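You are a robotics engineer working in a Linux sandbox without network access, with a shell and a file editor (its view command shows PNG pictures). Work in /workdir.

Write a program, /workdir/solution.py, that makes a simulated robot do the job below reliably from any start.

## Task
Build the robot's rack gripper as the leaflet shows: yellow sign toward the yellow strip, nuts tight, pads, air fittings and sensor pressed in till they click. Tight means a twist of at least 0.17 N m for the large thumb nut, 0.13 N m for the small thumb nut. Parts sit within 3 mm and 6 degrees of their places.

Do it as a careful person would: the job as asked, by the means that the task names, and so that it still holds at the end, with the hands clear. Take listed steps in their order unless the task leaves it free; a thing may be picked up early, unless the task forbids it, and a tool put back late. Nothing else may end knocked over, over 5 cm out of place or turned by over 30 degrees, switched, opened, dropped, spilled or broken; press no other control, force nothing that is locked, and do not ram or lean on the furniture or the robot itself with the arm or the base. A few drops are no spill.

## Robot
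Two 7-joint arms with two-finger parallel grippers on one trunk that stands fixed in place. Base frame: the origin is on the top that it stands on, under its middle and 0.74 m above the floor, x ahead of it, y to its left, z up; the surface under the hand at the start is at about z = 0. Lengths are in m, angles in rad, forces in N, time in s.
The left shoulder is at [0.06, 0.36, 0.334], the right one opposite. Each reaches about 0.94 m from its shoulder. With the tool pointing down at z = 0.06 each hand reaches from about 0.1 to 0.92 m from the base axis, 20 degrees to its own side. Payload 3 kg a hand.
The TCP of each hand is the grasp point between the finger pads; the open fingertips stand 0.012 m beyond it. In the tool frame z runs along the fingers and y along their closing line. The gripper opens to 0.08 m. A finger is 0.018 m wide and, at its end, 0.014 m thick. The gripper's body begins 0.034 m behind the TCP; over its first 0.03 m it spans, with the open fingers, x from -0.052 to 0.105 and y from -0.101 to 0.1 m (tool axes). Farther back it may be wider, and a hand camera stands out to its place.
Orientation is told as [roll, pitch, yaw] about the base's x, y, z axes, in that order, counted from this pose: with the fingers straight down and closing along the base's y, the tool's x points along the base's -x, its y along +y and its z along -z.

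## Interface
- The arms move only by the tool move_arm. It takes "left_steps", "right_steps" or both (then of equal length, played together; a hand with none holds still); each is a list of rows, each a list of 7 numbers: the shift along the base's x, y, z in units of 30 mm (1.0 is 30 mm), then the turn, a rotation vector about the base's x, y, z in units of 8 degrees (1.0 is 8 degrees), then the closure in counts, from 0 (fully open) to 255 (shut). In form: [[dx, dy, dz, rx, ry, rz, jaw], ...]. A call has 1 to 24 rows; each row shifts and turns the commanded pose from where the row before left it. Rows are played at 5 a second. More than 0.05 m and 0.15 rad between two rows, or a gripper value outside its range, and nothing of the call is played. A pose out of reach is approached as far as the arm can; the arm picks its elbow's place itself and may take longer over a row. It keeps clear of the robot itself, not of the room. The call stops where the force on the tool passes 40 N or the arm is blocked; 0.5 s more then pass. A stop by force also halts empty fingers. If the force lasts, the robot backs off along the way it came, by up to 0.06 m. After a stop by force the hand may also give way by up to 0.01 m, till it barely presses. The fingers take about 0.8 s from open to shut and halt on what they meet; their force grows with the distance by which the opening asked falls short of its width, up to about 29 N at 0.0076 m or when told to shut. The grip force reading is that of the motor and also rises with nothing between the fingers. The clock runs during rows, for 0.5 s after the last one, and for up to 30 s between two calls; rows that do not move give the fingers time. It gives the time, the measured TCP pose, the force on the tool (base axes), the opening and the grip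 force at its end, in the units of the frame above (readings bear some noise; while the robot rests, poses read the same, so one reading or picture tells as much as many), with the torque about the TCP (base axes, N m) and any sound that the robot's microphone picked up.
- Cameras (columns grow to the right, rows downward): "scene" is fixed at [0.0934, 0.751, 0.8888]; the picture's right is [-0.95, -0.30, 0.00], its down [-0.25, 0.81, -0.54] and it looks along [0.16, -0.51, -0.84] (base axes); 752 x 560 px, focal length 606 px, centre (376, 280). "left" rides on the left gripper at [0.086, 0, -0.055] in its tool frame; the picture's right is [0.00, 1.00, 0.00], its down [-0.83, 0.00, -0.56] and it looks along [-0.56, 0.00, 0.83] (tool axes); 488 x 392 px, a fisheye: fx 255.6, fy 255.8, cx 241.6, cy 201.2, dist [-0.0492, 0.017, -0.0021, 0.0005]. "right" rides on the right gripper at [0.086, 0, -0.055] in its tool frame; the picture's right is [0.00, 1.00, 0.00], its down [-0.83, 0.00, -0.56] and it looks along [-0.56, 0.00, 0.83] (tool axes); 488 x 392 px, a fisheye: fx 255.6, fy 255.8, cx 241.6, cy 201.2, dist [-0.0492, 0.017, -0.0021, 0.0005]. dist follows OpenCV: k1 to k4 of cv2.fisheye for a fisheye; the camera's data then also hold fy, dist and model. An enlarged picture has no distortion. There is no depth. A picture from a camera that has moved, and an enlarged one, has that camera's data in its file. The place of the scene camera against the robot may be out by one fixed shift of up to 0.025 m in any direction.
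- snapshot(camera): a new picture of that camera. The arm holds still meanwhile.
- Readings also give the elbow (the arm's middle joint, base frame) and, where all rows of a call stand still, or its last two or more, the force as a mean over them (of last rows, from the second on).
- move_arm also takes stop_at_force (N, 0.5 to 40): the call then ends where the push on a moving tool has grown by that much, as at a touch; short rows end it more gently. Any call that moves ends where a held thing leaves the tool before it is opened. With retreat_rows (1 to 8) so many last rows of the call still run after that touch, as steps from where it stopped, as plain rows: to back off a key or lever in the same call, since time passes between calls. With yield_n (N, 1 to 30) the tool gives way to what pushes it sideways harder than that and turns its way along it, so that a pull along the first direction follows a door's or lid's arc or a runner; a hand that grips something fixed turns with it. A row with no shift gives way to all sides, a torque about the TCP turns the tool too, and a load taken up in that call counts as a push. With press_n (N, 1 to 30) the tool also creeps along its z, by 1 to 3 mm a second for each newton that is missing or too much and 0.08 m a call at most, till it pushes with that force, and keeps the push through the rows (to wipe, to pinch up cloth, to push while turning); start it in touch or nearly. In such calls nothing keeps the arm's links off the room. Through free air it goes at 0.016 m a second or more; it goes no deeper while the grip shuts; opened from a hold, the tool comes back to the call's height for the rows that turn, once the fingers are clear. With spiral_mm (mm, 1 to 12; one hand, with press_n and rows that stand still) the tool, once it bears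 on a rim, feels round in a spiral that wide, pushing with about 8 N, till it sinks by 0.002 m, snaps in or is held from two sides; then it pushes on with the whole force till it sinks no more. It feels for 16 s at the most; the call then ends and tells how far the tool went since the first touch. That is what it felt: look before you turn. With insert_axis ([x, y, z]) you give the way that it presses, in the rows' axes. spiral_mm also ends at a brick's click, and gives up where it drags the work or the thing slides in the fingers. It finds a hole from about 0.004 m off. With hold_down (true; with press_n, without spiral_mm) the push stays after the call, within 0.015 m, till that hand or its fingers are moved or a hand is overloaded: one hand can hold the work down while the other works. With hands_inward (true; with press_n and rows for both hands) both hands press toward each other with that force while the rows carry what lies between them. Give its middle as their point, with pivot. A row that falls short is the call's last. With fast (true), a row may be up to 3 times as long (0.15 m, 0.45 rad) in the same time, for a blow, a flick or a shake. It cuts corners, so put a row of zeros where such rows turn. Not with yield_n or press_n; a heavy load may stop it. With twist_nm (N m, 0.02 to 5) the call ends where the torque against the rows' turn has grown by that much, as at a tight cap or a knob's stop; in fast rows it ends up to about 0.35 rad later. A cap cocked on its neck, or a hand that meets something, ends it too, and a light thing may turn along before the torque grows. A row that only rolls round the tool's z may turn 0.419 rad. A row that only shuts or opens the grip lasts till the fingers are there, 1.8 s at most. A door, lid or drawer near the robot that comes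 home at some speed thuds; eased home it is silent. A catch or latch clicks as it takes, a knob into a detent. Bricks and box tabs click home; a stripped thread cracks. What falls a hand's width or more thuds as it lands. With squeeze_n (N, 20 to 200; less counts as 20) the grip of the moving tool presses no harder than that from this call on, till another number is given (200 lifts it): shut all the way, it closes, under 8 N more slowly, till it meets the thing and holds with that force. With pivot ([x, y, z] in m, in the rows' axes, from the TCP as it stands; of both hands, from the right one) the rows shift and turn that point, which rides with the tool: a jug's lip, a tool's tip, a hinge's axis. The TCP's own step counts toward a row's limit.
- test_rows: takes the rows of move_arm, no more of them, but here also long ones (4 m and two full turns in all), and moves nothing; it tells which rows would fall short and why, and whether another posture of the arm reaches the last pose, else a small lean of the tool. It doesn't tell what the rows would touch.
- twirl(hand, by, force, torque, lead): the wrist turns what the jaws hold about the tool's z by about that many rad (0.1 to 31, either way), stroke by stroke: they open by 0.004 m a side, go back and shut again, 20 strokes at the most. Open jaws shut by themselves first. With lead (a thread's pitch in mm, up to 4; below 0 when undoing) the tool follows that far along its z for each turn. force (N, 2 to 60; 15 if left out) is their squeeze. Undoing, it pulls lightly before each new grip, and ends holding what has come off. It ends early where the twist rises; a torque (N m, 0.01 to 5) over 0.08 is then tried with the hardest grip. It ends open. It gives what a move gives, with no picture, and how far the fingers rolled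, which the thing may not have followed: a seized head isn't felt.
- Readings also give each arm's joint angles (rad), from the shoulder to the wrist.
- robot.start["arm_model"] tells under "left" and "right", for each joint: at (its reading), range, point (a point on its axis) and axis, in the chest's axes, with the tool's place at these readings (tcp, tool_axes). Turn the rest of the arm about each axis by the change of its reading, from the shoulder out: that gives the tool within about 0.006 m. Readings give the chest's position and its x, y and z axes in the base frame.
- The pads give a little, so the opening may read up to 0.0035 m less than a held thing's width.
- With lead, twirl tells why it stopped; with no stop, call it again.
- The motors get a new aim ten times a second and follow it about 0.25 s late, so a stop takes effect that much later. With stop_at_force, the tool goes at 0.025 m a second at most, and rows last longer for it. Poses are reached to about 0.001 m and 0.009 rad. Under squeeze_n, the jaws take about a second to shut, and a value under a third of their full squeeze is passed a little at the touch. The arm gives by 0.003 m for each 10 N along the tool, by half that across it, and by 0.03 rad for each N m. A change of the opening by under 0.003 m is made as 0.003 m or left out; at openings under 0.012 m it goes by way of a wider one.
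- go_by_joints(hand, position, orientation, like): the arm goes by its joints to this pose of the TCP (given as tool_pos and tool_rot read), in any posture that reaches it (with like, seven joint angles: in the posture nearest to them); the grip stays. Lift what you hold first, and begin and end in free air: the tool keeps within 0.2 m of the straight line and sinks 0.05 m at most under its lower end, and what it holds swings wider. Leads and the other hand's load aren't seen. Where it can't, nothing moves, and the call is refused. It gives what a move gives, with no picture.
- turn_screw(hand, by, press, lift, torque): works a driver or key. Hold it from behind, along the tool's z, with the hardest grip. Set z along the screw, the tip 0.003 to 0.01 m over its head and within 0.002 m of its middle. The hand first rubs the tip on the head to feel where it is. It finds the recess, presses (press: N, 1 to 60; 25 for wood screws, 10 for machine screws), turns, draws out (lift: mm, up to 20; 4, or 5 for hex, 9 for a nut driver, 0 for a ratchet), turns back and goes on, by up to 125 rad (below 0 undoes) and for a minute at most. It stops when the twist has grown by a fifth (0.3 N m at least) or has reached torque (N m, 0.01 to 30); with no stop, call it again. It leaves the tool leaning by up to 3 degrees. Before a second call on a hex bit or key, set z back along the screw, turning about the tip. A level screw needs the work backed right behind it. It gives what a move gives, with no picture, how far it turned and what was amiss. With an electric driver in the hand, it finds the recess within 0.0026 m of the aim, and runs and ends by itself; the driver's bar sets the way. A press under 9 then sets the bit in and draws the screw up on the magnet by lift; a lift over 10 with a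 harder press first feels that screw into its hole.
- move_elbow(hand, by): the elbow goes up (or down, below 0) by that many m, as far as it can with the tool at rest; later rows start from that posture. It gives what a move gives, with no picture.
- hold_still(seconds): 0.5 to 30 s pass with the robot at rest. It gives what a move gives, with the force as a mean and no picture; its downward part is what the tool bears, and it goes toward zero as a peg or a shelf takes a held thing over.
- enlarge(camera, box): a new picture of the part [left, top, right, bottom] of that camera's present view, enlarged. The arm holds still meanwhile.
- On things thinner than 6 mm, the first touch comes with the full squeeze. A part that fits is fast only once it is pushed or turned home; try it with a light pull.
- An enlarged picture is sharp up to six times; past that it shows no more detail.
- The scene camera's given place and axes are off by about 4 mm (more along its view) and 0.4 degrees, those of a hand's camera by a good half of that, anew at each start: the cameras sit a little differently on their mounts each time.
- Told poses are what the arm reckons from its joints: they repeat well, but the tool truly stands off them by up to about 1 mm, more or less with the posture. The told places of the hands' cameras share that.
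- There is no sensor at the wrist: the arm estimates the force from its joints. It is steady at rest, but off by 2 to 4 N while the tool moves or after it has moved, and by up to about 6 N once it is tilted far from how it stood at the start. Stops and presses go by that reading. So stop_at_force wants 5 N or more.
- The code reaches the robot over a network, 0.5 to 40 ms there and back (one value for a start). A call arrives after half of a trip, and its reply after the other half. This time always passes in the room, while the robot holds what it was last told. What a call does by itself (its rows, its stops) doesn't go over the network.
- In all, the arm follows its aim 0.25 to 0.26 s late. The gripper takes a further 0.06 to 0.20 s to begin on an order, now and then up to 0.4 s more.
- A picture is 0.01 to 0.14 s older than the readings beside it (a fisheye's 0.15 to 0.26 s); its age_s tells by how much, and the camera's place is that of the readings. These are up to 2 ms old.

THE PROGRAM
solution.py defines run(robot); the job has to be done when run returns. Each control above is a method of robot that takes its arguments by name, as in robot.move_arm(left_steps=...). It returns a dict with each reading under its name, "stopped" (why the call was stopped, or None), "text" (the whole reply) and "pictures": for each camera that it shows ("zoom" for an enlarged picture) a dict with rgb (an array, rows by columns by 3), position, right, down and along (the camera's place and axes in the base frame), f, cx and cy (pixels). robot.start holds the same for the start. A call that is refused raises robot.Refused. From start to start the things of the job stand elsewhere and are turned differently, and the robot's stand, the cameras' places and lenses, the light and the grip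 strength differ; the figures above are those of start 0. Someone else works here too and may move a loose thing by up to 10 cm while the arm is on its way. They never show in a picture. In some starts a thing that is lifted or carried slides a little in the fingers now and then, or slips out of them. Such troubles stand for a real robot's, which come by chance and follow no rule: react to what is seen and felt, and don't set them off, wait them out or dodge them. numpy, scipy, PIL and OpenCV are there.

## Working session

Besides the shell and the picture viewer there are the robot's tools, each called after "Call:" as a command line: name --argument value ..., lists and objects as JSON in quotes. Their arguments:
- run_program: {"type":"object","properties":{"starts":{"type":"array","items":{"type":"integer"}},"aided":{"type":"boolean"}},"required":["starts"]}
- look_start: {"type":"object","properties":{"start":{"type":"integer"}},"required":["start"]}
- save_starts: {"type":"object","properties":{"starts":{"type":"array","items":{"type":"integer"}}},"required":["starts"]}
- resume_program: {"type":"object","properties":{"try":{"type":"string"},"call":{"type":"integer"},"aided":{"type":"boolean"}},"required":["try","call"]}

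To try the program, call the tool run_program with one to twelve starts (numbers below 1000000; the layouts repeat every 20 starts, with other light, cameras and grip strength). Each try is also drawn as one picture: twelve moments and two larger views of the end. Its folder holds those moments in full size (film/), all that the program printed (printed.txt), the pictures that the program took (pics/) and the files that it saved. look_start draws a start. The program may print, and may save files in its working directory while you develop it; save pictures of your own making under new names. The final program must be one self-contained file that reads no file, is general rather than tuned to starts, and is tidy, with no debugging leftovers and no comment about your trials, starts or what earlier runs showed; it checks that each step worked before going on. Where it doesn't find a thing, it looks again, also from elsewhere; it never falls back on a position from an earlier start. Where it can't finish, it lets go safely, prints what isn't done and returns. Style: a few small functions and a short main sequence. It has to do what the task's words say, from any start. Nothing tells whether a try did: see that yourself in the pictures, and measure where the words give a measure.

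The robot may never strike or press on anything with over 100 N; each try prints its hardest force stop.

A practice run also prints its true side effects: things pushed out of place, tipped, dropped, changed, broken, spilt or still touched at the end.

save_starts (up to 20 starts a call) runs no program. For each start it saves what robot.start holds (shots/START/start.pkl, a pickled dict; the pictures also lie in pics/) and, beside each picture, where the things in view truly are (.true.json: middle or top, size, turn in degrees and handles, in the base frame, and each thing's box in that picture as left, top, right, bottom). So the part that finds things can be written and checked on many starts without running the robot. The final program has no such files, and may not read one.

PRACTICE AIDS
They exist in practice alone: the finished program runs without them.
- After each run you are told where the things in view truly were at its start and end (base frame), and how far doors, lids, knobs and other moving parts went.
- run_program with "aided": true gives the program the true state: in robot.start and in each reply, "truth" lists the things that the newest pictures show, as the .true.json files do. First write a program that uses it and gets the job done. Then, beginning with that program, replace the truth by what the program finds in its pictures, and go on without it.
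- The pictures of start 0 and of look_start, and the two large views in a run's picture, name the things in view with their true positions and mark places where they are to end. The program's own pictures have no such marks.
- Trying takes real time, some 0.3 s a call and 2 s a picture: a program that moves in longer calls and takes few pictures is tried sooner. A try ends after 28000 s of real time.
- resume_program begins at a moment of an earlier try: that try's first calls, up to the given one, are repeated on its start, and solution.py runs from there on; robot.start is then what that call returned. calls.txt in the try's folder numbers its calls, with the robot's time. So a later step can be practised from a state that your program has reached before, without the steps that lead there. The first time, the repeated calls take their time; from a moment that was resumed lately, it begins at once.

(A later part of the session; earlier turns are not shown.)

View /workdir/pics/m.png

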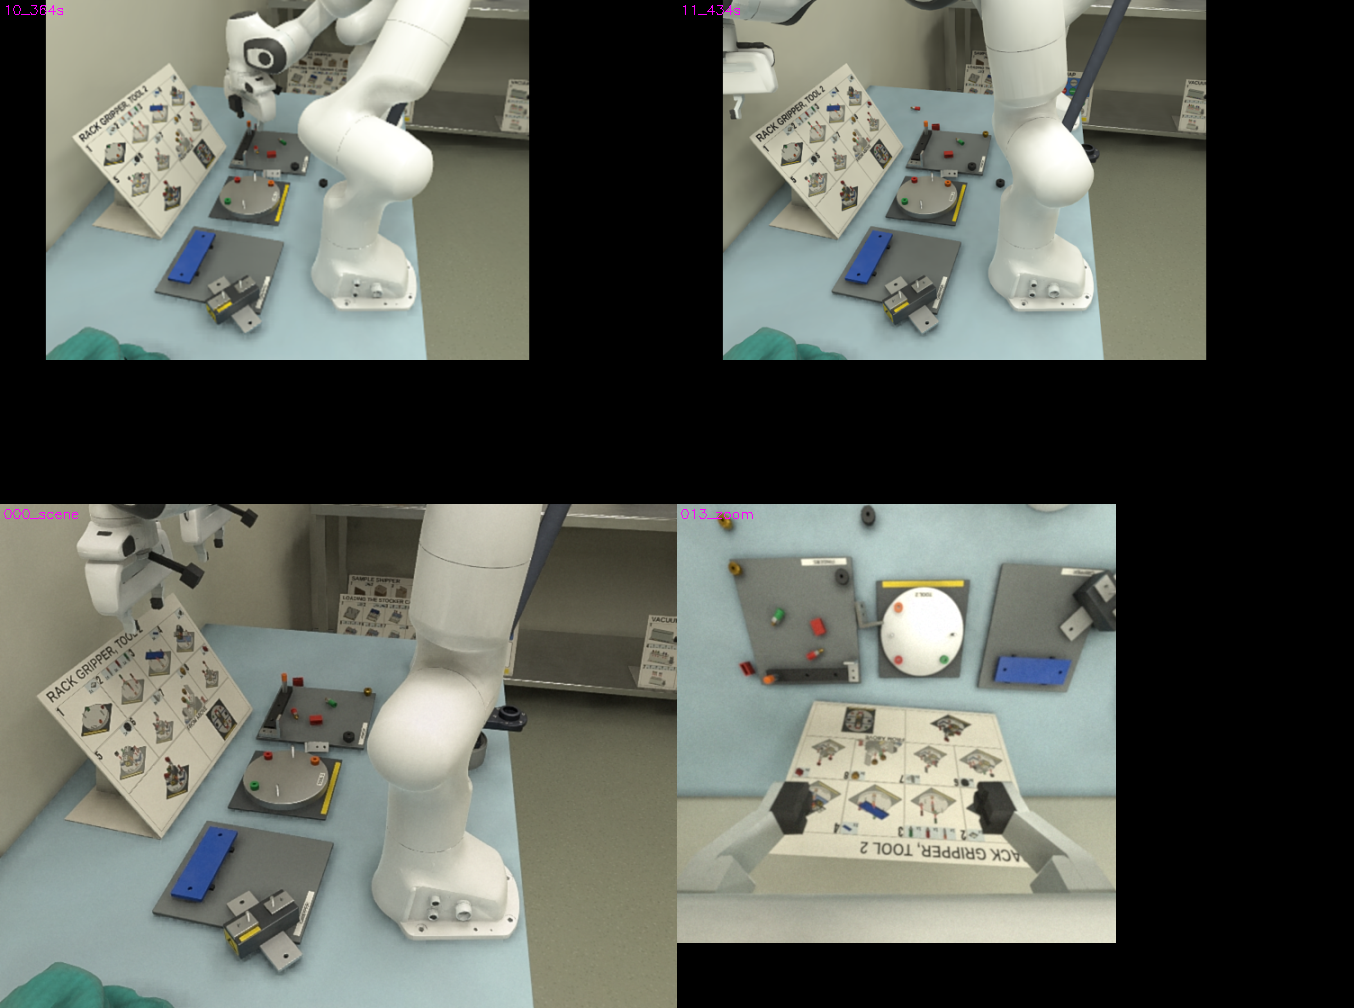

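```bash
cd /workdir; ls; wc -l src/*.py dev/*.py; cat src/a_base.py src/b_shape.py src/c_parts.py
```

```text
__pycache__
dev
pics
runs
shots
solution.py
src
start0
    99 src/a_base.py
   130 src/b_shape.py
   153 src/c_parts.py
    85 src/d_kin.py
   222 src/e_vision.py
   193 src/f_arm.py
    67 src/g_room.py
   112 src/h_bench.py
   187 src/i_find.py
    76 src/j_plan.py
   130 src/k_skills.py
   196 src/l_job.py
    29 dev/c1.py
     3 dev/const.py
    12 dev/d1.py
    26 dev/d2.py
    17 dev/d3.py
    20 dev/data.py
    72 dev/dims.py
     8 dev/ed.py
    12 dev/fake.py
    62 dev/lab.py
    61 dev/lab2.py
    46 dev/lib0.py
    41 dev/lib1.py
     3 dev/load.py
    18 dev/m.py
     9 dev/ml.py
    46 dev/models.py
    12 dev/mt.py
    29 dev/p1.py
    24 dev/p2.py
    10 dev/p3.py
    26 dev/p4.py
     9 dev/p5.py
    15 dev/p6.py
    12 dev/p7.py
    15 dev/r1.py
    15 dev/r2.py
    20 dev/r3.py
    10 dev/r4.py
    22 dev/runlib.py
    13 dev/s1.py
    18 dev/t1.py
     4 dev/t2.py
    14 dev/tk.py
    94 dev/trace.py
    37 dev/tri.py
    29 dev/x1.py
    20 dev/x2.py
    20 dev/x3.py
    22 dev/x4.py
    17 dev/x5.py
    56 dev/x6.py
    35 dev/y1.py
    20 dev/y2.py
  2753 total
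"""Builds the rack gripper: finds each part with the hand cameras, turns it over if need be, and fits it."""
from collections import namedtuple
from copy import copy
from functools import cached_property, lru_cache
from itertools import product
from operator import attrgetter

import cv2
import numpy as np
from scipy.spatial import ConvexHull
from scipy.spatial.transform import Rotation

MM = 1e-3
DEG = np.pi / 180
X, Y, Z = np.eye(3)
HANDS = ("left", "right")


class Trouble(Exception):
    """A step did not go as planned; it may be tried again."""


class Missing(Trouble):
    def __init__(self, thing):
        super().__init__(f"the {thing.kind.name} isn't where it should be")
        self.thing = thing


# ---------------------------------------------------------------- poses

def turn(vector):
    return Rotation.from_rotvec(vector).as_matrix()


def pose(position=(0, 0, 0), rotation=np.eye(3)):
    position, rotation = np.asarray(position, float), np.asarray(rotation, float)
    out = np.zeros(np.broadcast_shapes(position.shape[:-1], rotation.shape[:-2]) + (4, 4))
    out[..., :3, :3], out[..., :3, 3], out[..., 3, 3] = rotation, position, 1
    return out


def flat(x, y, z=0.0, yaw=0.0):
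    return pose((x, y, z), turn(Z * yaw))


def inverse(at):
    back = np.swapaxes(at[..., :3, :3], -1, -2)
    return pose(-(back @ at[..., :3, 3:])[..., 0], back)


def carry(at, points):
    return np.asarray(points) @ np.swapaxes(at[..., :3, :3], -1, -2) + (
        at[..., None, :3, 3] if at.ndim > 2 else at[:3, 3])


def shifted(at, shift):
    return pose(at[..., :3, 3] + shift, at[..., :3, :3])


def norm(vectors):
    return np.linalg.norm(vectors, axis=-1)


def unit(vectors):
    return vectors / np.maximum(norm(vectors), 1e-12)[..., None]


def dot(a, b):
    return (a * b).sum(-1)


def turn_between(start, end):
    return Rotation.from_matrix(end[..., :3, :3] @ np.swapaxes(start[..., :3, :3], -1, -2)).as_rotvec()


def aligning(start, end):
    """The smallest rotation that takes one unit vector to another."""
    axis = np.cross(start, end)
    if norm(axis) < 1e-9:
        axis = np.cross(start, X if abs(start[0]) < 0.9 else Y)
    return turn(unit(axis) * np.arccos(np.clip(start @ end, -1, 1)))


def heading(vector):
    return np.arctan2(vector[..., 1], vector[..., 0])


def levelled(at, z):
    """The upright pose at this height that has the same place and heading."""
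    return flat(at[0, 3], at[1, 3], z, heading(at[:, 0]))


def wrap(angle):
    return (angle + np.pi) % (2 * np.pi) - np.pi


def grid(*axes):
    return np.stack(np.meshgrid(*axes, indexing="ij"), -1).reshape(-1, len(axes))


# ---------------------------------------------------------------- shapes (drawn in mm, kept in m)

HUES = {"red": (6, 10), "orange": (23, 9), "brass": (43, 13), "yellow": (48, 13), "green": (122, 28),
        "teal": (168, 20), "blue": (225, 25)}
TINTS = [*HUES, "black"]
SKETCH = 56
SMALL = 40 * MM


def block(xs, ys, zs, bevel=0.0):
    """The corners of a box whose edges are rounded off by the bevel."""
    inner = grid(*[(low + bevel, high - bevel) for low, high in (xs, ys, zs)])
    if not bevel:
        return inner
    steps = np.array([step for step in grid(*[(0, 0.5, 1)] * 3) if step.max() == 1])
    outward = np.sign(inner - inner.mean(0))
    return (inner[:, None] + bevel * outward[:, None] * unit(steps)).reshape(-1, 3)


def circle(radius, z, at=(0, 0), sides=32):
    angles = np.arange(sides) * 2 * np.pi / sides
    return np.stack([at[0] + radius * np.cos(angles), at[1] + radius * np.sin(angles), np.full(sides, z)], 1)


def lathe(profile, at=(0, 0), sides=32):
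    return np.concatenate([circle(radius, z, at, sides) for radius, z in profile])


def oblong(xs, ys, z):
    return grid(xs, ys, [z])[[0, 2, 3, 1]]


def along_lines(starts, ends, spacing):
    """Evenly spread points on some line pieces: the points, their piece and the length that each stands for."""
    lengths = norm(ends - starts)
    counts = np.maximum(1, np.round(lengths / spacing)).astype(int)
    piece = np.repeat(np.arange(len(counts)), counts)
    share = (np.arange(len(piece)) - np.repeat(np.cumsum(counts) - counts, counts) + 0.5) / counts[piece]
    return starts[piece] + share[:, None] * (ends - starts)[piece], piece, (lengths / counts)[piece]


class Shape:
    """Convex solids of some colour, and outlines drawn on their top (+1) or bottom (-1) faces.
    Edges lower than shade are lost in the thing's own shadow."""

    def __init__(self, solids, outlines=(), spacing=1.0, shade=-np.inf):
        self.solids, self.recipe = [corners * MM for _, corners in solids], (solids, outlines)
        self.planes, lines, skins, tints = [], [], [], []
        for colour, corners in solids:
            hull = ConvexHull(corners * MM)
            self.planes.append(np.unique(hull.equations.round(6), axis=0))
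            lines.append(self.hull_lines(hull))
            skins.append(self.hull_skin(hull, 2 * spacing * MM))
            tints += [TINTS.index(colour) if colour in TINTS else -1] * len(skins[-1])
        for side, corners in outlines:
            normals = np.tile(side * Z, (len(corners), 1))
            lines.append(np.stack([corners * MM, np.roll(corners, 1, 0) * MM, normals, normals], 1))
        self.cover = [corners * MM for _, corners in outlines] + [
            solid for solid in self.solids if np.ptp(solid[:, 2]) > 0.03 or np.ptp(solid, axis=0).max() < 0.15]
        lines, skin = np.concatenate(lines), np.concatenate(skins)
        points, piece, lengths = along_lines(lines[:, 0], lines[:, 1], spacing * MM)
        bare = (self.distance(points) > -0.05 * MM) & (points[:, 2] > shade * MM)
        self.edge, self.length, lines = points[bare], lengths[bare], lines[piece[bare]]
        self.tangent, self.faces = unit(lines[:, 1] - lines[:, 0]), lines[:, 2:]
        cosine = dot(lines[:, 2], lines[:, 3])
        self.sharp = (cosine < np.cos(50 * DEG)) | (cosine > 1 - 1e-9)
        bare = self.distance(skin[:, :3] + 0.2 * MM * skin[:, 3:]) > 0
        self.skin, self.normal, self.tint = skin[bare, :3], skin[bare, 3:], np.array(tints)[bare]
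        self.patch = spacing ** 2 * MM
        corners = np.concatenate(self.solids)
        self.corners = corners[ConvexHull(corners).vertices]
        self.middle = (corners.min(0) + corners.max(0)) / 2
        self.radius = norm(corners - self.middle).max()
        points = np.concatenate([self.edge[self.sharp], self.skin])
        self.cloud = points[np.unique(np.round(points / (2 * spacing * MM)), axis=0, return_index=True)[1]]

    @staticmethod
    def hull_lines(hull):
        face, corner = np.nonzero(hull.neighbors > np.arange(len(hull.neighbors))[:, None])
        ends = [hull.points[hull.simplices[face, (corner + step) % 3]] for step in (1, 2)]
        lines = np.stack([*ends, hull.equations[face, :3], hull.equations[hull.neighbors[face, corner], :3]], 1)
        return lines[dot(lines[:, 2], lines[:, 3]) < np.cos(DEG)]

    @staticmethod
    def hull_skin(hull, spacing):
        triangles = hull.points[hull.simplices]
        areas = np.cumsum(norm(np.cross(triangles[:, 1] - triangles[:, 0], triangles[:, 2] - triangles[:, 0])))
        count = int(areas[-1] / 2 / spacing ** 2) + 1
        face = np.searchsorted(areas, (np.arange(count) + 0.5) / count * areas[-1])
        weights = np.random.default_rng(0).dirichlet((1, 1, 1), count)
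        return np.hstack([(weights[:, :, None] * triangles[face]).sum(1), hull.equations[face, :3]])

    def distance(self, points):
        """About how far the points lie outside the shape (below 0: inside)."""
        return np.min([(points @ planes[:, :3].T + planes[:, 3]).max(-1) for planes in self.planes], axis=0)

    def hides(self, points, eye, margin=-0.1 * MM):
        hidden = np.zeros(len(points), bool)
        for planes in self.planes:
            near = points @ planes[:, :3].T + planes[:, 3] - margin
            slope = planes[:, :3] @ eye + planes[:, 3] - margin - near
            crossing = -near / np.where(abs(slope) < 1e-12, 1e-12, slope)
            enter = np.where(slope < 0, crossing, 0).max(1, initial=0)
            hidden |= enter < np.where(slope >= 0, crossing, 1).min(1, initial=1)
        return hidden

    def edges_from(self, eye):
        """The numbers of the edge points that an eye at this place of the shape's frame sees."""
        facing = dot(self.faces, (eye - self.edge)[:, None]) > 0
        drawn = np.nonzero(np.where(self.sharp, facing.any(1), facing[:, 0] != facing[:, 1]))[0]
        return drawn[~self.hides(self.edge[drawn], eye)]

    def tinted_from(self, eye):
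        """The numbers of the coloured points that the eye sees."""
        drawn = np.nonzero((self.tint >= 0) & (dot(self.normal, unit(eye - self.skin)) > 0.25))[0]
        return drawn[~self.hides(self.skin[drawn], eye)]

    @lru_cache(maxsize=None)
    def sketch(self, direction):
        """A fair sample of what is seen from a direction: points, tangents, tints (-1 on edges) and their weight."""
        toward = unit(np.array(direction, float) + 1e-3)
        edges, skin = self.edges_from(self.middle + 0.3 * toward), self.tinted_from(self.middle + 0.3 * toward)
        weights = np.cumsum(np.concatenate([self.length[edges] * norm(np.cross(self.tangent[edges], toward)),
                                            self.patch * self.normal[skin] @ toward]))
        chosen = np.searchsorted(weights, (np.arange(SKETCH) + 0.5) / SKETCH * weights[-1])
        table = np.vstack([np.column_stack([self.edge[edges], self.tangent[edges], np.full(len(edges), -1)]),
                           np.column_stack([self.skin[skin], self.normal[skin], self.tint[skin]])])[chosen]
        return np.column_stack([table, np.full(SKETCH, weights[-1] / SKETCH)])



# ---------------------------------------------------------------- the things of the job

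SOCKETS = {"green": (-46, 47), "red": (46, 47), "orange": (46, -47)}
SIDES = (-1, 1)


def stud(radius, low, high, at):
    return "metal", lathe([(radius, low), (radius, high - 0.9), (radius - 0.9, high)], at, 16)


def nut_shape(colour, boss, head, height, bore):
    crown = lathe([(head - 1, 5), (head, 6), (head, height - 1), (head - 1, height)])
    return Shape([(colour, lathe([(boss, 0), (boss, 5)])), (colour, crown)],
                 [(1, circle(bore, height)), (1, circle(head - 1, height)), (-1, circle(bore, 0))])


def fitting_shape(colour):
    return Shape([("brass", lathe([(2.2, 0), (3, 1.5), (3, 9)], sides=24)), ("metal", lathe([(6.5, 9), (6.5, 17)])),
                  (colour, lathe([(6.2, 17), (6.2, 29)])), (colour, lathe([(6.9, 29), (6.9, 35)]))],
                 [(1, circle(2.2, 35))])


PLATE = Shape(
    [("grey", block((-88, 88), (-94, 88), (0, 8.1), 1.5)), ("metal", lathe([(80, 8.1), (80, 23.3), (79, 24.3)], sides=64))]
    + [(colour, lathe([(8.5, 24.3), (8.5, 34.3)], at)) for colour, at in SOCKETS.items()]
    + [stud(3, 24.3, 51, (58 * side, 0)) for side in SIDES] + [("yellow", block((-75.3, 75.3), (-92.3, -83.2), (7, 8.4)))],
    [(1, oblong((-24, 24), (-73, -59), 24.3))] + [(1, circle(3.3, 34.3, at)) for at in SOCKETS.values()], 2)
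ADAPTER = Shape([("blue", block((-72.9, 72.9), (-24.9, 24.9), (0, 7.8)))],
                [(1, circle(3.7, 7.8, (58 * side, 0))) for side in SIDES], 1.5)
BODY = Shape(
    [("grey", block((-22, 22), (-50, 50), (0, 34), 2)), ("metal", block((-69.8, 69.8), (-19.7, 19.7), (0, 5.8)))]
    + [("metal", block((-10.7, 10.7), sorted((11.3 * side, 48.6 * side)), (34, 39.7))) for side in SIDES]
    + [stud(2.5, 39.7, 59, (0, 20 * side)) for side in SIDES] + [stud(2, 39.7, 46, (0, 35 * side)) for side in SIDES]
    + [("yellow", block((12.5, 19.5), (-43, -13), (33, 34.3)))],
    [(1, circle(3.8, 5.8, (58 * side, 0))) for side in SIDES], 1.5)
FINGER = Shape(
    [("metal", block((-10, 10), (-23, 17), (0, 8))),
     ("metal", np.vstack([block((-10, 10), (17, 23), (0, 43.5)), oblong((-9.7, 9.7), (18.1, 21.9), 47)]))],
    [(side, circle(radius, 4 + 4 * side, (0, y))) for radius, y in ((3.1, -15), (2.5, 0)) for side in SIDES])
LARGE_NUT = nut_shape("black", 7.2, 12.2, 18, 3.25)
SMALL_NUT = nut_shape("brass", 6.5, 9.6, 16, 2.7)
PAD = Shape([("red", block((-13.3, 13.3), (-6.25, 6.25), (0, 19.9)))], [(-1, oblong((-10.4, 10.4), (-3.3, 3.3), 0))])
RED_FITTING, GREEN_FITTING = fitting_shape("red"), fitting_shape("green")
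SENSOR = Shape([("metal", lathe([(2.2, 0), (3, 1.5), (3, 9)], sides=24)), ("metal", lathe([(6.05, 9), (6.05, 39)])),
                ("orange", lathe([(6.55, 39), (6.55, 53.5), (6.1, 54.55), (5, 55)]))])
PARTS_BOARD = Shape(
    [("grey", block((-109.6, 109.6), (-114.6, 114.6), (0, 11))), ("grey", block((-85, 85), (80, 104), (11, 24)))],
    [(1, oblong((-100, -20), (-112, -102.6), 11))] + [(1, circle(3.2, 24, (x, 92))) for x in (-60, 0)], 3, 10)
JAW = Shape([("black", block((-9.5, 9.5), (-0.5, 15), (-6, 12.5))), ("white", block((-11, 11), (6, 22), (-15, -4))),
             ("white", block((-11, 11), (10, 28), (-36, -14)))], spacing=2)
PALM = Shape([("white", block((-21, 21), (-104, 104), (-75, -34)))], spacing=10)
LEAFLET = Shape([("white", np.vstack([oblong((-210, 210), (-94.5, 96), 0), oblong((-210, 210), (-96.5, 96), 4),
                                      oblong((-210, 210), (55, 59), 265)]))], spacing=5)
BODY_BOARD = Shape([("grey", block((-99.6, 99.6), (-114.6, 114.6), (0, 11)))]
                   + [("grey", block((40 * side - 5, 40 * side + 5), (41, 99), (11, 18))) for side in SIDES],
                   [(1, oblong((-90, -9.5), (-112, -102.6), 11))], 3, 10)


def round_clamps(width, low, high):
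    return [(turn(Z * angle) @ X, width, (0, 0, low), (0, 0, high)) for angle in np.arange(12) * 15 * DEG]


def upside_down(height):
    return pose(Z * height * MM, turn(X * np.pi))


def grips_of(axis, width, low, high, drawback=0):
    """Tool poses that close along an axis on a patch of the part; each with the width and how poor its hold is."""
    patch = grid(*[np.linspace(a, b, min(9, int(b - a) + 1)) for a, b in zip(low, high)]) * MM
    middle, first = patch.mean(0), np.cross(axis, Z) if abs(axis[2]) < 0.5 else X
    frame = np.array([first, axis, np.cross(first, axis)]).T
    offsets = np.stack(np.meshgrid([-8, -4, 0, 4, 8], 0, [1, 3.5, 5.5, 7, 8.5, 10, 12, 14, 16, 18]), -1).reshape(-1, 3) * MM
    grips = pose(middle, turn(np.arange(72)[:, None] * 5 * DEG * axis) @ frame)[:, None] @ pose(-offsets)
    grips = grips.reshape(-1, 4, 4)
    local = carry(inverse(grips), patch)
    depth = np.minimum(9 * MM - abs(local[..., 0]), 8.5 * MM - abs(local[..., 2] - 3.5 * MM))
    share = np.clip(depth / (3 * MM) + 0.3, 0, 1).mean(1)
    share, off_middle = share / share.max(), np.tile(norm(offsets - 3.5 * MM * Z), 72)
    grips, flaw = grips[share > 0.25], (drawback + 3 * (1 - share) ** 2 + off_middle / (30 * MM))[share > 0.25]
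    return np.concatenate([grips, grips @ flat(0, 0, 0, np.pi)]), np.full(2 * len(grips), width * MM), np.tile(flaw, 2)


class Kind:
    """A sort of thing. twins: how many turns about its z leave it the same; rests: its axes that may point up;
    double: a change of pose after which it looks nearly the same."""

    def __init__(self, name, shape, count=1, twins=1, clamps=(), rests=(), double=None):
        self.name, self.shape, self.count, self.clamps, self.rests = name, shape, count, clamps, rests
        self.doubles = [np.eye(4)] + ([] if double is None else [double])
        self.small, self.step = shape.radius < SMALL, np.clip(shape.radius / 12.5, 2 * MM, 11 * MM)
        self.floor = not clamps
        self.plug = 9 * MM if shape in (SENSOR, RED_FITTING, GREEN_FITTING) else 0
        self.bulk = shape.cloud[shape.cloud[:, 2] > self.plug - 0.1 * MM]
        self.twins = pose(rotation=turn(np.arange(twins)[:, None] * 2 * np.pi / twins * Z))

    def resting(self, up):
        """The pose with this axis upward, the middle over the origin and the lowest corner level with it."""
        at = pose(rotation=aligning(up, Z))
        return shifted(at, -np.append(carry(at, self.shape.middle)[:2], carry(at, self.bulk)[:, 2].min()))

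    @cached_property
    def stances(self):
        """The ways in which it may lie: small things anyhow, large ones upright."""
        ups = [turn(Z * about) @ turn(X * -slope) @ Z for slope in np.arange(13 if self.small else 1) * 15 * DEG
               for about in np.arange(0, 360 / len(self.twins), 90 / max(round(6 * np.sin(slope)), 0.25)) * DEG]
        yaws = pose(rotation=turn(np.arange(0, 360, 12 if self.small else 5)[:, None] * DEG * Z))
        return np.concatenate([yaws @ self.resting(up) for up in ups])

    @cached_property
    def grips(self):
        return [np.concatenate(column) for column in zip(*[grips_of(*clamp) for clamp in self.clamps])]


ROUND = 24
FITTING_CLAMPS = round_clamps(12.6, 17, 29) + [(Z, 35, (-2, -2, 17.5), (2, 2, 17.5))]
BODY_CLAMPS = ([(X, 44, (0, y - 9, 16), (0, y + 9, 32), abs(y) / 40) for y in (-36, -18, 0, 18, 36)]
               + [(Y, 37.3, (-9, y, 34.5), (9, y, 39.5), 1) for y in (-30, 30)])
KINDS = {kind.name: kind for kind in (
    Kind("tool plate", PLATE),
    Kind("gripper leaflet", LEAFLET),
    Kind("finger parts board", PARTS_BOARD),
    Kind("gripper body board", BODY_BOARD),
    Kind("adapter plate", ADAPTER, 1, 2, [(Y, 49.8, (-9, 0, 0), (9, 0, 7.8))], [Z]),
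    Kind("gripper body", BODY, 1, 1, BODY_CLAMPS, [Z], flat(0, 0, 0, np.pi)),
    Kind("red air fitting", RED_FITTING, 1, ROUND, FITTING_CLAMPS, [Y]),
    Kind("green air fitting", GREEN_FITTING, 1, ROUND, FITTING_CLAMPS, [Y]),
    Kind("rack sensor", SENSOR, 1, ROUND, round_clamps(13, 39, 53) + round_clamps(12, 20, 36), [Y]),
    Kind("large thumb nut", LARGE_NUT, 2, ROUND, round_clamps(24.4, 7, 17) + [(Z, 18, (-5, -5, 9), (5, 5, 9))], [Z, Y],
         upside_down(23)),
    Kind("small thumb nut", SMALL_NUT, 2, ROUND, round_clamps(19.2, 7, 15) + [(Z, 16, (-5, -5, 8), (5, 5, 8))], [Z, Y],
         upside_down(21)),
    Kind("gripper finger", FINGER, 2, 1, [(Y, 6, (-9, 20, 24), (9, 20, 42)), (X, 20, (0, 17, 22), (0, 23, 42)),
                                          (X, 20, (0, -4, 0), (0, 20, 8)), (Z, 8, (-9, -20, 4), (9, -4, 4))], [Z, X, -X, -Y],
         pose((0, 23 * MM, 23 * MM), turn(unit(Z - Y) * np.pi))),
    Kind("finger pad", PAD, 2, 2, [(X, 26.6, (0, -5, 3), (0, 5, 19)), (Y, 12.5, (-9, 0, 3), (9, 0, 19)),
                                   (Z, 19.9, (-9, -5, 10), (9, 5, 10))], [Z, Y], upside_down(19.9)))}

NUTS, PUSH_FITS = (LARGE_NUT, SMALL_NUT), (RED_FITTING, GREEN_FITTING, SENSOR, PAD)
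# How far over its place a part first meets its seat, and how far over it it stops till it is pressed or turned.
WAYS = {shape: (rise * MM, proud * MM) for shape, rise, proud in (
    (RED_FITTING, 10, 2), (GREEN_FITTING, 10, 2), (SENSOR, 10, 2), (ADAPTER, 28, 0), (BODY, 20, 0), (FINGER, 20, 0),
    (LARGE_NUT, 14, 6.5), (SMALL_NUT, 12, 5.5), (PAD, 18, 4))}


class Thing:
    def __init__(self, kind, at):
        self.kind, self.shape, self.at, self.fitted = kind, kind.shape, at, False

    @property
    def middle(self):
        return carry(self.at, self.shape.middle)
```

```bash
cd /workdir; cat src/d_kin.py src/e_vision.py
```

```text
# ---------------------------------------------------------------- arm kinematics

DOWN = np.diag([-1.0, 1.0, -1.0])


def angle_about(axis, start, end):
    return np.arctan2(dot(np.cross(start, end), axis), dot(start, end) - dot(start, axis) * dot(end, axis))


def two_angles(first, second, start, end, branch):
    """Angles about two crossing axes, the second applied first, that take one vector to another (nan if none do)."""
    cosine, across = first @ second, np.cross(first, second)
    a = (cosine * dot(start, second) - dot(end, first)) / (cosine ** 2 - 1)
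    b = (cosine * dot(end, first) - dot(start, second)) / (cosine ** 2 - 1)
    rest = (dot(start, start) - a * a - b * b - 2 * a * b * cosine) / (across @ across)
    c = branch * np.sqrt(np.where(rest > 0, rest, np.nan))
    middle = a[..., None] * first + b[..., None] * second + c[..., None] * across
    return angle_about(first, middle, end), angle_about(second, start, middle)


class Kinematics:
    """All the postures in which one arm reaches a pose, and how comfortable they are."""

    def __init__(self, model, chest):
        self.rest, self.range = np.array(model["at"]), np.array(model["range"])
        self.points, self.axes = np.array(model["point"]) + chest, unit(np.array(model["axis"]))
        self.tool = pose(np.array(model["tcp"]) + chest, np.array(model["tool_axes"]).T)
        self.shoulder = self.points[0]

    def joint(self, index, angle):
        skew, angle = np.cross(np.eye(3), self.axes[index]), np.asarray(angle)[..., None, None]
        rotation = np.eye(3) + np.sin(angle) * skew + (1 - np.cos(angle)) * (skew @ skew)
        return pose(self.points[index] - rotation @ self.points[index], rotation)

    def skeleton(self, joints):
        """Upper arm end, elbow, wrist and tool pose at these joint angles."""
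        at, marks = np.eye(4), []
        for index in range(7):
            at = at @ self.joint(index, joints[..., index] - self.rest[index])
            if index in (2, 3, 4):
                marks.append(at[..., :3, :3] @ self.points[index] + at[..., :3, 3])
        return (*marks, at @ self.tool)

    def postures(self, goal):
        last = np.linspace(*self.range[6], 80) - self.rest[6]
        chain = goal @ inverse(self.tool) @ self.joint(6, -last)
        wrist, axis = self.points[4], self.axes[3]
        seen = carry(inverse(chain), [self.shoulder])[:, 0] - wrist
        fore, upper = wrist - self.points[3], self.shoulder - self.points[3]
        cosine = (fore @ fore + upper @ upper - dot(seen, seen)) / (2 * norm(fore) * norm(upper))
        straight = angle_about(axis, fore, upper)
        bend = straight - np.sign(straight) * np.arccos(np.where(abs(cosine) < 1, cosine, np.nan))
        elbow = self.joint(3, bend)
        wanted = carry(inverse(elbow), [self.shoulder])[:, 0] - wrist
        found = []
        for flip in (1, -1):
            fifth, sixth = two_angles(self.axes[4], self.axes[5], seen, wanted, flip)
            rest = (chain @ inverse(elbow @ self.joint(4, fifth) @ self.joint(5, sixth)))[:, :3, :3]
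            for over in (1, -1):
                first, second = two_angles(self.axes[0], self.axes[1], self.axes[2], rest @ self.axes[2], over)
                left = inverse(self.joint(0, first) @ self.joint(1, second))[:, :3, :3] @ rest
                third = angle_about(self.axes[2], self.axes[1], left @ self.axes[1])
                found.append(np.stack([first, second, third, bend, fifth, sixth, last], -1))
        middle = self.range.mean(1)
        joints = wrap(np.concatenate(found) + self.rest - middle) + middle
        return joints[self.slack(joints) > 0]

    def slack(self, joints):
        return np.minimum(joints - self.range[:, 0], self.range[:, 1] - joints).min(-1)

    def strain(self, goal):
        """How near the easiest posture for a pose comes to the joints' ends, the table, and the robot's own parts."""
        joints = self.postures(goal)
        joints = joints[(self.slack(joints) > 0.06) & (abs(joints[:, 4]) < 2)]
        if not len(joints):
            return np.inf
        _, elbow, wrist, _ = self.skeleton(joints)
        hand = carry(goal, [(0, 0, -0.2), (0, 0.1, -0.1), (0, -0.1, -0.1), (0.1, 0, -0.07)])
        limb = np.concatenate([np.linspace(elbow, wrist, 6), np.tile(hand[0], (1, len(joints), 1))])[..., :2]
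        lacks = (4 * (0.52 - elbow[:, 2]), 20 * (0.12 - wrist[:, 2]), 20 * (0.15 - norm(limb).min(0)),
                 30 * (0.26 - norm(limb - self.shoulder[:2] * (1, -1)).min(0)),
                 20 * (0.2 - norm((hand - self.shoulder)[:, :2]).min()), 2 * (abs(joints[:, 4]) - 1) * (joints[:, 3] > 2.6))
        bends = 12 * np.maximum(0.35 - self.slack(joints), 0) ** 2 + 0.1 * joints[:, 2] ** 2 + 0.12 * joints[:, 4] ** 2
        return (bends + sum(np.maximum(lack, 0) for lack in lacks)).min()

# ---------------------------------------------------------------- pictures

BORDER = 200
CAMERA_SLANT = 34.2 * DEG
CAMERA = pose((0.0855, 0, -0.0545), turn(Y * -CAMERA_SLANT) @ turn(Z * 90 * DEG))


class View:
    """An enlarged picture, the poses of its camera and tool, and the things known to stand in the way."""

    def __init__(self, picture, mount, gap):
        self.image = cv2.GaussianBlur(picture["rgb"].astype(np.float32), (0, 0), 0.7)
        self.focal, self.centre = picture["f"], np.array([picture["cx"], picture["cy"]])
        self.size = np.array(self.image.shape[1::-1])
        axes = Rotation.from_matrix(np.array([picture[axis] for axis in ("right", "down", "along")]).T).as_matrix()
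        self.tool = pose(picture["position"], axes) @ inverse(CAMERA)
        self.camera, self.clue_maps = self.tool @ mount, {}
        jaws = [self.tool @ flat(0, side * gap / 2, 0, (1 - side) * 90 * DEG) for side in SIDES]
        self.screens = [(PALM, self.tool, MM)] + [(JAW, at, 0.5 * MM) for at in jaws]

    @property
    def eye(self):
        return self.camera[:3, 3]

    def behind(self, things):
        """The same view, with these things known to stand in the way."""
        view = copy(self)
        view.screens = self.screens + [(thing.shape, thing.at, 0.5 * MM) for thing in things]
        return view

    def project(self, points):
        local = (points - self.eye) @ self.camera[:3, :3]
        depth = np.maximum(local[..., 2:], 1e-3)
        return self.centre + self.focal * local[..., :2] / depth, depth

    def rays(self, pixels):
        plane = (pixels - self.centre) / self.focal
        return np.concatenate([plane, np.ones_like(plane[..., :1])], -1) @ self.camera[:3, :3].T

    def on_level(self, pixels, z):
        rays = self.rays(pixels)
        return self.eye + rays * (z - self.eye[2]) / np.minimum(rays[..., 2:], -1e-3)

    def pixel_size(self, point):
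        return float(self.project(point)[1][0]) / self.focal

    def frames(self, points, border=3):
        pixels = self.project(points)[0]
        return ((pixels > border) & (pixels < self.size - 1 - border)).all(-1)

    def sees(self, points):
        clear = self.frames(points)
        for shape, at, margin in self.screens:
            back = inverse(at)
            middle, rays = carry(at, shape.middle) - self.eye, unit(points - self.eye)
            near = clear & (norm(np.cross(rays, middle)) < shape.radius + 2 * MM)
            if near.any():
                clear[near] = ~shape.hides(carry(back, points[near]), carry(back, self.eye), margin)
        return clear

    def colours(self, pixels):
        pixels = pixels.astype(np.float32)
        return cv2.remap(self.image, pixels[..., 0], pixels[..., 1], cv2.INTER_LINEAR, borderMode=cv2.BORDER_REPLICATE)

    @cached_property
    def tints(self):
        """How much each pixel is of each tint, from 0 to 1."""
        hue, saturation, value = cv2.split(cv2.cvtColor(self.image, cv2.COLOR_RGB2HSV))
        vivid = np.clip((saturation - 0.28) / 0.12, 0, 1) * np.clip((value - 12) / 12, 0, 1)
        maps = [vivid * np.clip(2.5 - 2 * abs((hue - middle + 180) % 360 - 180) / width, 0, 1) for middle, width in HUES.values()]
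        return np.array(maps + [(1 - vivid) * np.clip(4.5 - 7 * value / np.percentile(value, 75), 0, 1)])

    @cached_property
    def edges(self):
        """The strength of the edge at each pixel, from 0 to 1, and the heading of its normal."""
        slopes = sum(factor * cv2.Sobel(self.image, -1, *order) for factor, order in ((1, (1, 0)), (1j, (0, 1)))) / 4
        contrast = norm(slopes) / (self.image.mean(-1) + 40)
        return contrast ** 2 / (contrast ** 2 + 0.12 ** 2), np.angle((slopes ** 2).sum(-1)) / 2

    def clues(self, slack):
        """Maps that speak for (up to 100) or against (-100) each tint and an edge of each heading, within slack pixels."""
        if slack not in self.clue_maps:
            strength, angle = self.edges
            disc = cv2.getStructuringElement(cv2.MORPH_ELLIPSE, (2 * slack + 1,) * 2)
            maps = [cv2.dilate(strength * (np.cos(2 * angle - way * np.pi / 4) > 0.75), disc) for way in range(8)]
            maps = np.array([cv2.GaussianBlur(layer, (0, 0), 0.6 * slack) for layer in (*self.tints, *maps)])
            self.clue_maps[slack] = np.pad((200 * maps - 100).astype(np.int8), ((0, 0), (BORDER,) * 2, (BORDER,) * 2))
        return self.clue_maps[slack]

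    def find_edges(self, points, tangents, reach):
        """Looks across each projected edge point: pixel normals, offsets of the edges found, and their strength."""
        pixels = self.project(points)[0]
        along = self.project(points + 1e-4 * tangents)[0] - pixels
        along = unit(along)
        normals = along[:, ::-1] * (1, -1)
        steps = np.arange(-int(reach) - 3, int(reach) + 4)
        lines = pixels[:, None] + steps[:, None] * normals[:, None]
        profile = sum(self.colours(lines + shift * along[:, None]) for shift in (-2, 0, 2)) / 3
        slope = norm(profile[:, 2:] - profile[:, :-2])
        contrast = slope[:, 1:-1] / (profile[:, 2:-2].mean(-1) + 40)
        peak = (slope[:, 1:-1] >= slope[:, 2:]) & (slope[:, 1:-1] >= slope[:, :-2])
        strength = peak * contrast ** 2 / (contrast ** 2 + 0.09 ** 2)
        best = (strength * np.exp(-0.7 * (steps[2:-2] / reach) ** 2)).argmax(1)
        rows = np.arange(len(best))
        before, top, after = (slope[rows, best + k] for k in range(3))
        offset = steps[best + 2] + np.clip((after - before) / np.maximum(2 * (2 * top - before - after), 1e-6), -1, 1)
        return normals, offset, strength[rows, best]


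def visible_edges(shape, at, view):
    if not view.frames(carry(at, shape.edge[::5])).any():
        return np.zeros((0, 3)), np.zeros((0, 3)), np.zeros(0)
    drawn = shape.edges_from(carry(inverse(at), view.eye))
    drawn = drawn[view.sees(carry(at, shape.edge[drawn]))]
    points, tangents = carry(at, shape.edge[drawn]), shape.tangent[drawn] @ at[:3, :3].T
    return points, tangents, shape.length[drawn] * norm(np.cross(tangents, unit(points - view.eye)))


def edge_equations(shape, at, view, reach, pivot):
    """Weighted equations for the small shift and turn about the pivot that lay the shape's edges on the picture's."""
    points, tangents, lengths = visible_edges(shape, at, view)
    if not len(points):
        return np.zeros((0, 6)), np.zeros(0)
    pixel = view.pixel_size(carry(at, shape.middle))
    reach = np.clip(reach / pixel, 1.5, 40)
    normals, offset, strength = view.find_edges(points, tangents, reach)
    pixels, depth = view.project(points)
    slant = -dot(normals, pixels - view.centre)[:, None] / view.focal
    pull = (np.hstack([normals, slant]) * view.focal / depth) @ view.camera[:3, :3].T
    weight = np.sqrt(strength * lengths / (8 * MM) / (1 + (2.5 * offset / reach) ** 2) ** 2)
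    weight = weight / np.hypot(0.4, 0.1 * MM / pixel)
    table = np.column_stack([pull, np.cross(points - pivot, pull), offset]) * weight[:, None]
    if shape.radius < SMALL:  # its size in the picture tells little of its distance
        growth = 0.015 * table[:, :3] @ (pivot - view.eye)
        table -= (1 - 1 / np.hypot(1, norm(growth))) * np.outer(unit(growth), unit(growth) @ table)
    return table[:, :6], table[:, 6]


def nudged(at, step, pivot):
    rotation = turn(step[3:])
    return pose(pivot + step[:3] - rotation @ pivot, rotation) @ at


def fit(shape, at, views, reach=3 * MM, doubt=None, rounds=9, start=None):
    """Refines a pose. doubt: how far it may be off, along and about the base's axes, or that as an information matrix."""
    doubt = np.array((0.02,) * 3 + (0.5,) * 3 if doubt is None else doubt)
    prior = np.diag(doubt ** -2.0) if doubt.ndim == 1 else doubt
    expected, at = at, at if start is None else start
    for reach in np.geomspace(reach, 0.35 * MM, rounds):
        pivot = carry(at, shape.middle)
        rows, values = map(np.concatenate, zip(*[edge_equations(shape, at, view, reach, pivot) for view in views]))
        back = np.concatenate([carry(expected, shape.middle) - pivot, turn_between(at, expected)])
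        at = nudged(at, np.linalg.solve(rows.T @ rows + prior, rows.T @ values + prior @ back), pivot)
    return at


def evidence(shape, at, view):
    """How much of a shape's edges and colours is in sight, and how much of that the picture bears out."""
    points, tangents, lengths = visible_edges(shape, at, view)
    if not len(points):
        return np.zeros(2)
    reach = max(1.5, 0.6 * MM / view.pixel_size(carry(at, shape.middle)))
    _, offset, strength = view.find_edges(points, tangents, reach)
    eye = carry(inverse(at), view.eye)
    skin = shape.tinted_from(eye)
    skin = skin[view.sees(carry(at, shape.skin[skin]))]
    columns, rows = np.round(view.project(carry(at, shape.skin[skin]))[0]).astype(int).T
    weights = np.concatenate([lengths, 0.4 * shape.patch * dot(shape.normal[skin], unit(eye - shape.skin[skin]))])
    found = np.concatenate([strength * np.exp(-0.7 * (offset / reach) ** 2), view.tints[shape.tint[skin], rows, columns]])
    return np.array([weights.sum(), weights @ found])


def share_borne_out(shape, at, view):
    seen, found = evidence(shape, at, view)
    return found / max(seen, 1e-6)


def rough_scores(kind, stances, places, view):
    """How well the picture agrees with a thing in each stance (rows) at each of some near places (columns)."""
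    middle = places.mean(0)
    directions = np.round(7 * unit(view.eye - middle) @ stances[:, :3, :3]).astype(int)
    directions, which = np.unique(directions, axis=0, return_inverse=True)
    sketches = np.array([kind.shape.sketch(tuple(direction)) for direction in directions])[which.ravel()]
    points = carry(stances, sketches[..., :3]) + middle
    pixels = view.project(points)[0]
    along = view.project(points + 1e-4 * sketches[..., 3:6] @ np.swapaxes(stances[:, :3, :3], 1, 2))[0] - pixels
    layer = np.where(sketches[..., 6] < 0, len(TINTS) + np.round(heading(along) * 8 / np.pi + 4) % 8, sketches[..., 6])
    clues = view.clues(int(max(1, round(0.6 * kind.step / view.pixel_size(middle)))))
    strides, lift = (1, clues.shape[2]), Z * kind.shape.middle[2] * 0.7
    firsts = (layer * clues[0].size + (np.round(pixels).clip(-BORDER, view.size + BORDER) + BORDER) @ strides).astype(np.int32)
    shifts = (np.round(view.project(places + lift)[0] - view.project(middle + lift)[0]) @ strides).astype(np.int32)
    total = np.zeros((len(stances), len(places)), np.int16)
    for first in firsts.T:
        total += clues.take(first[:, None] + shifts, mode="clip")
    return total * sketches[:, :1, 7] / 100


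def best_of(values, count):
    return np.argsort(-values, kind="stable")[:count]


def apart(kind, one, other):
    """How far a thing's points lie between two poses, at most."""
    probes = kind.shape.middle + 0.6 * kind.shape.radius * np.array([X / 2, Y / 2, Z, -Z] if kind.small else [X, -X, Y])
    return norm(carry(one @ kind.twins, probes) - carry(other, probes)).max(-1).min()


def guesses(kind, views, places, count):
    """The likeliest unlike poses of a thing whose foot is at one of the places."""
    cells = np.floor(places[:, :2] / (14 * kind.step)) @ (1, 1000)
    found, chosen = [], []
    for cell in np.unique(cells):
        stances, near = kind.stances, places[cells == cell]
        scores = rough_scores(kind, stances, near, views[0])
        stances, near = stances[best_of(scores.max(1), 400)], near[best_of(scores.max(0), 150)]
        scores = sum(rough_scores(kind, stances, near, view) for view in views)
        found += [(scores[row].max(), shifted(stances[row], near[scores[row].argmax()])) for row in best_of(scores.max(1), 60)]
    for _, at in sorted(found, key=lambda guess: -guess[0]):
        if len(chosen) < count and all(apart(kind, at, other) > 2.2 * kind.step for other in chosen):
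            chosen.append(at)
    return chosen
```

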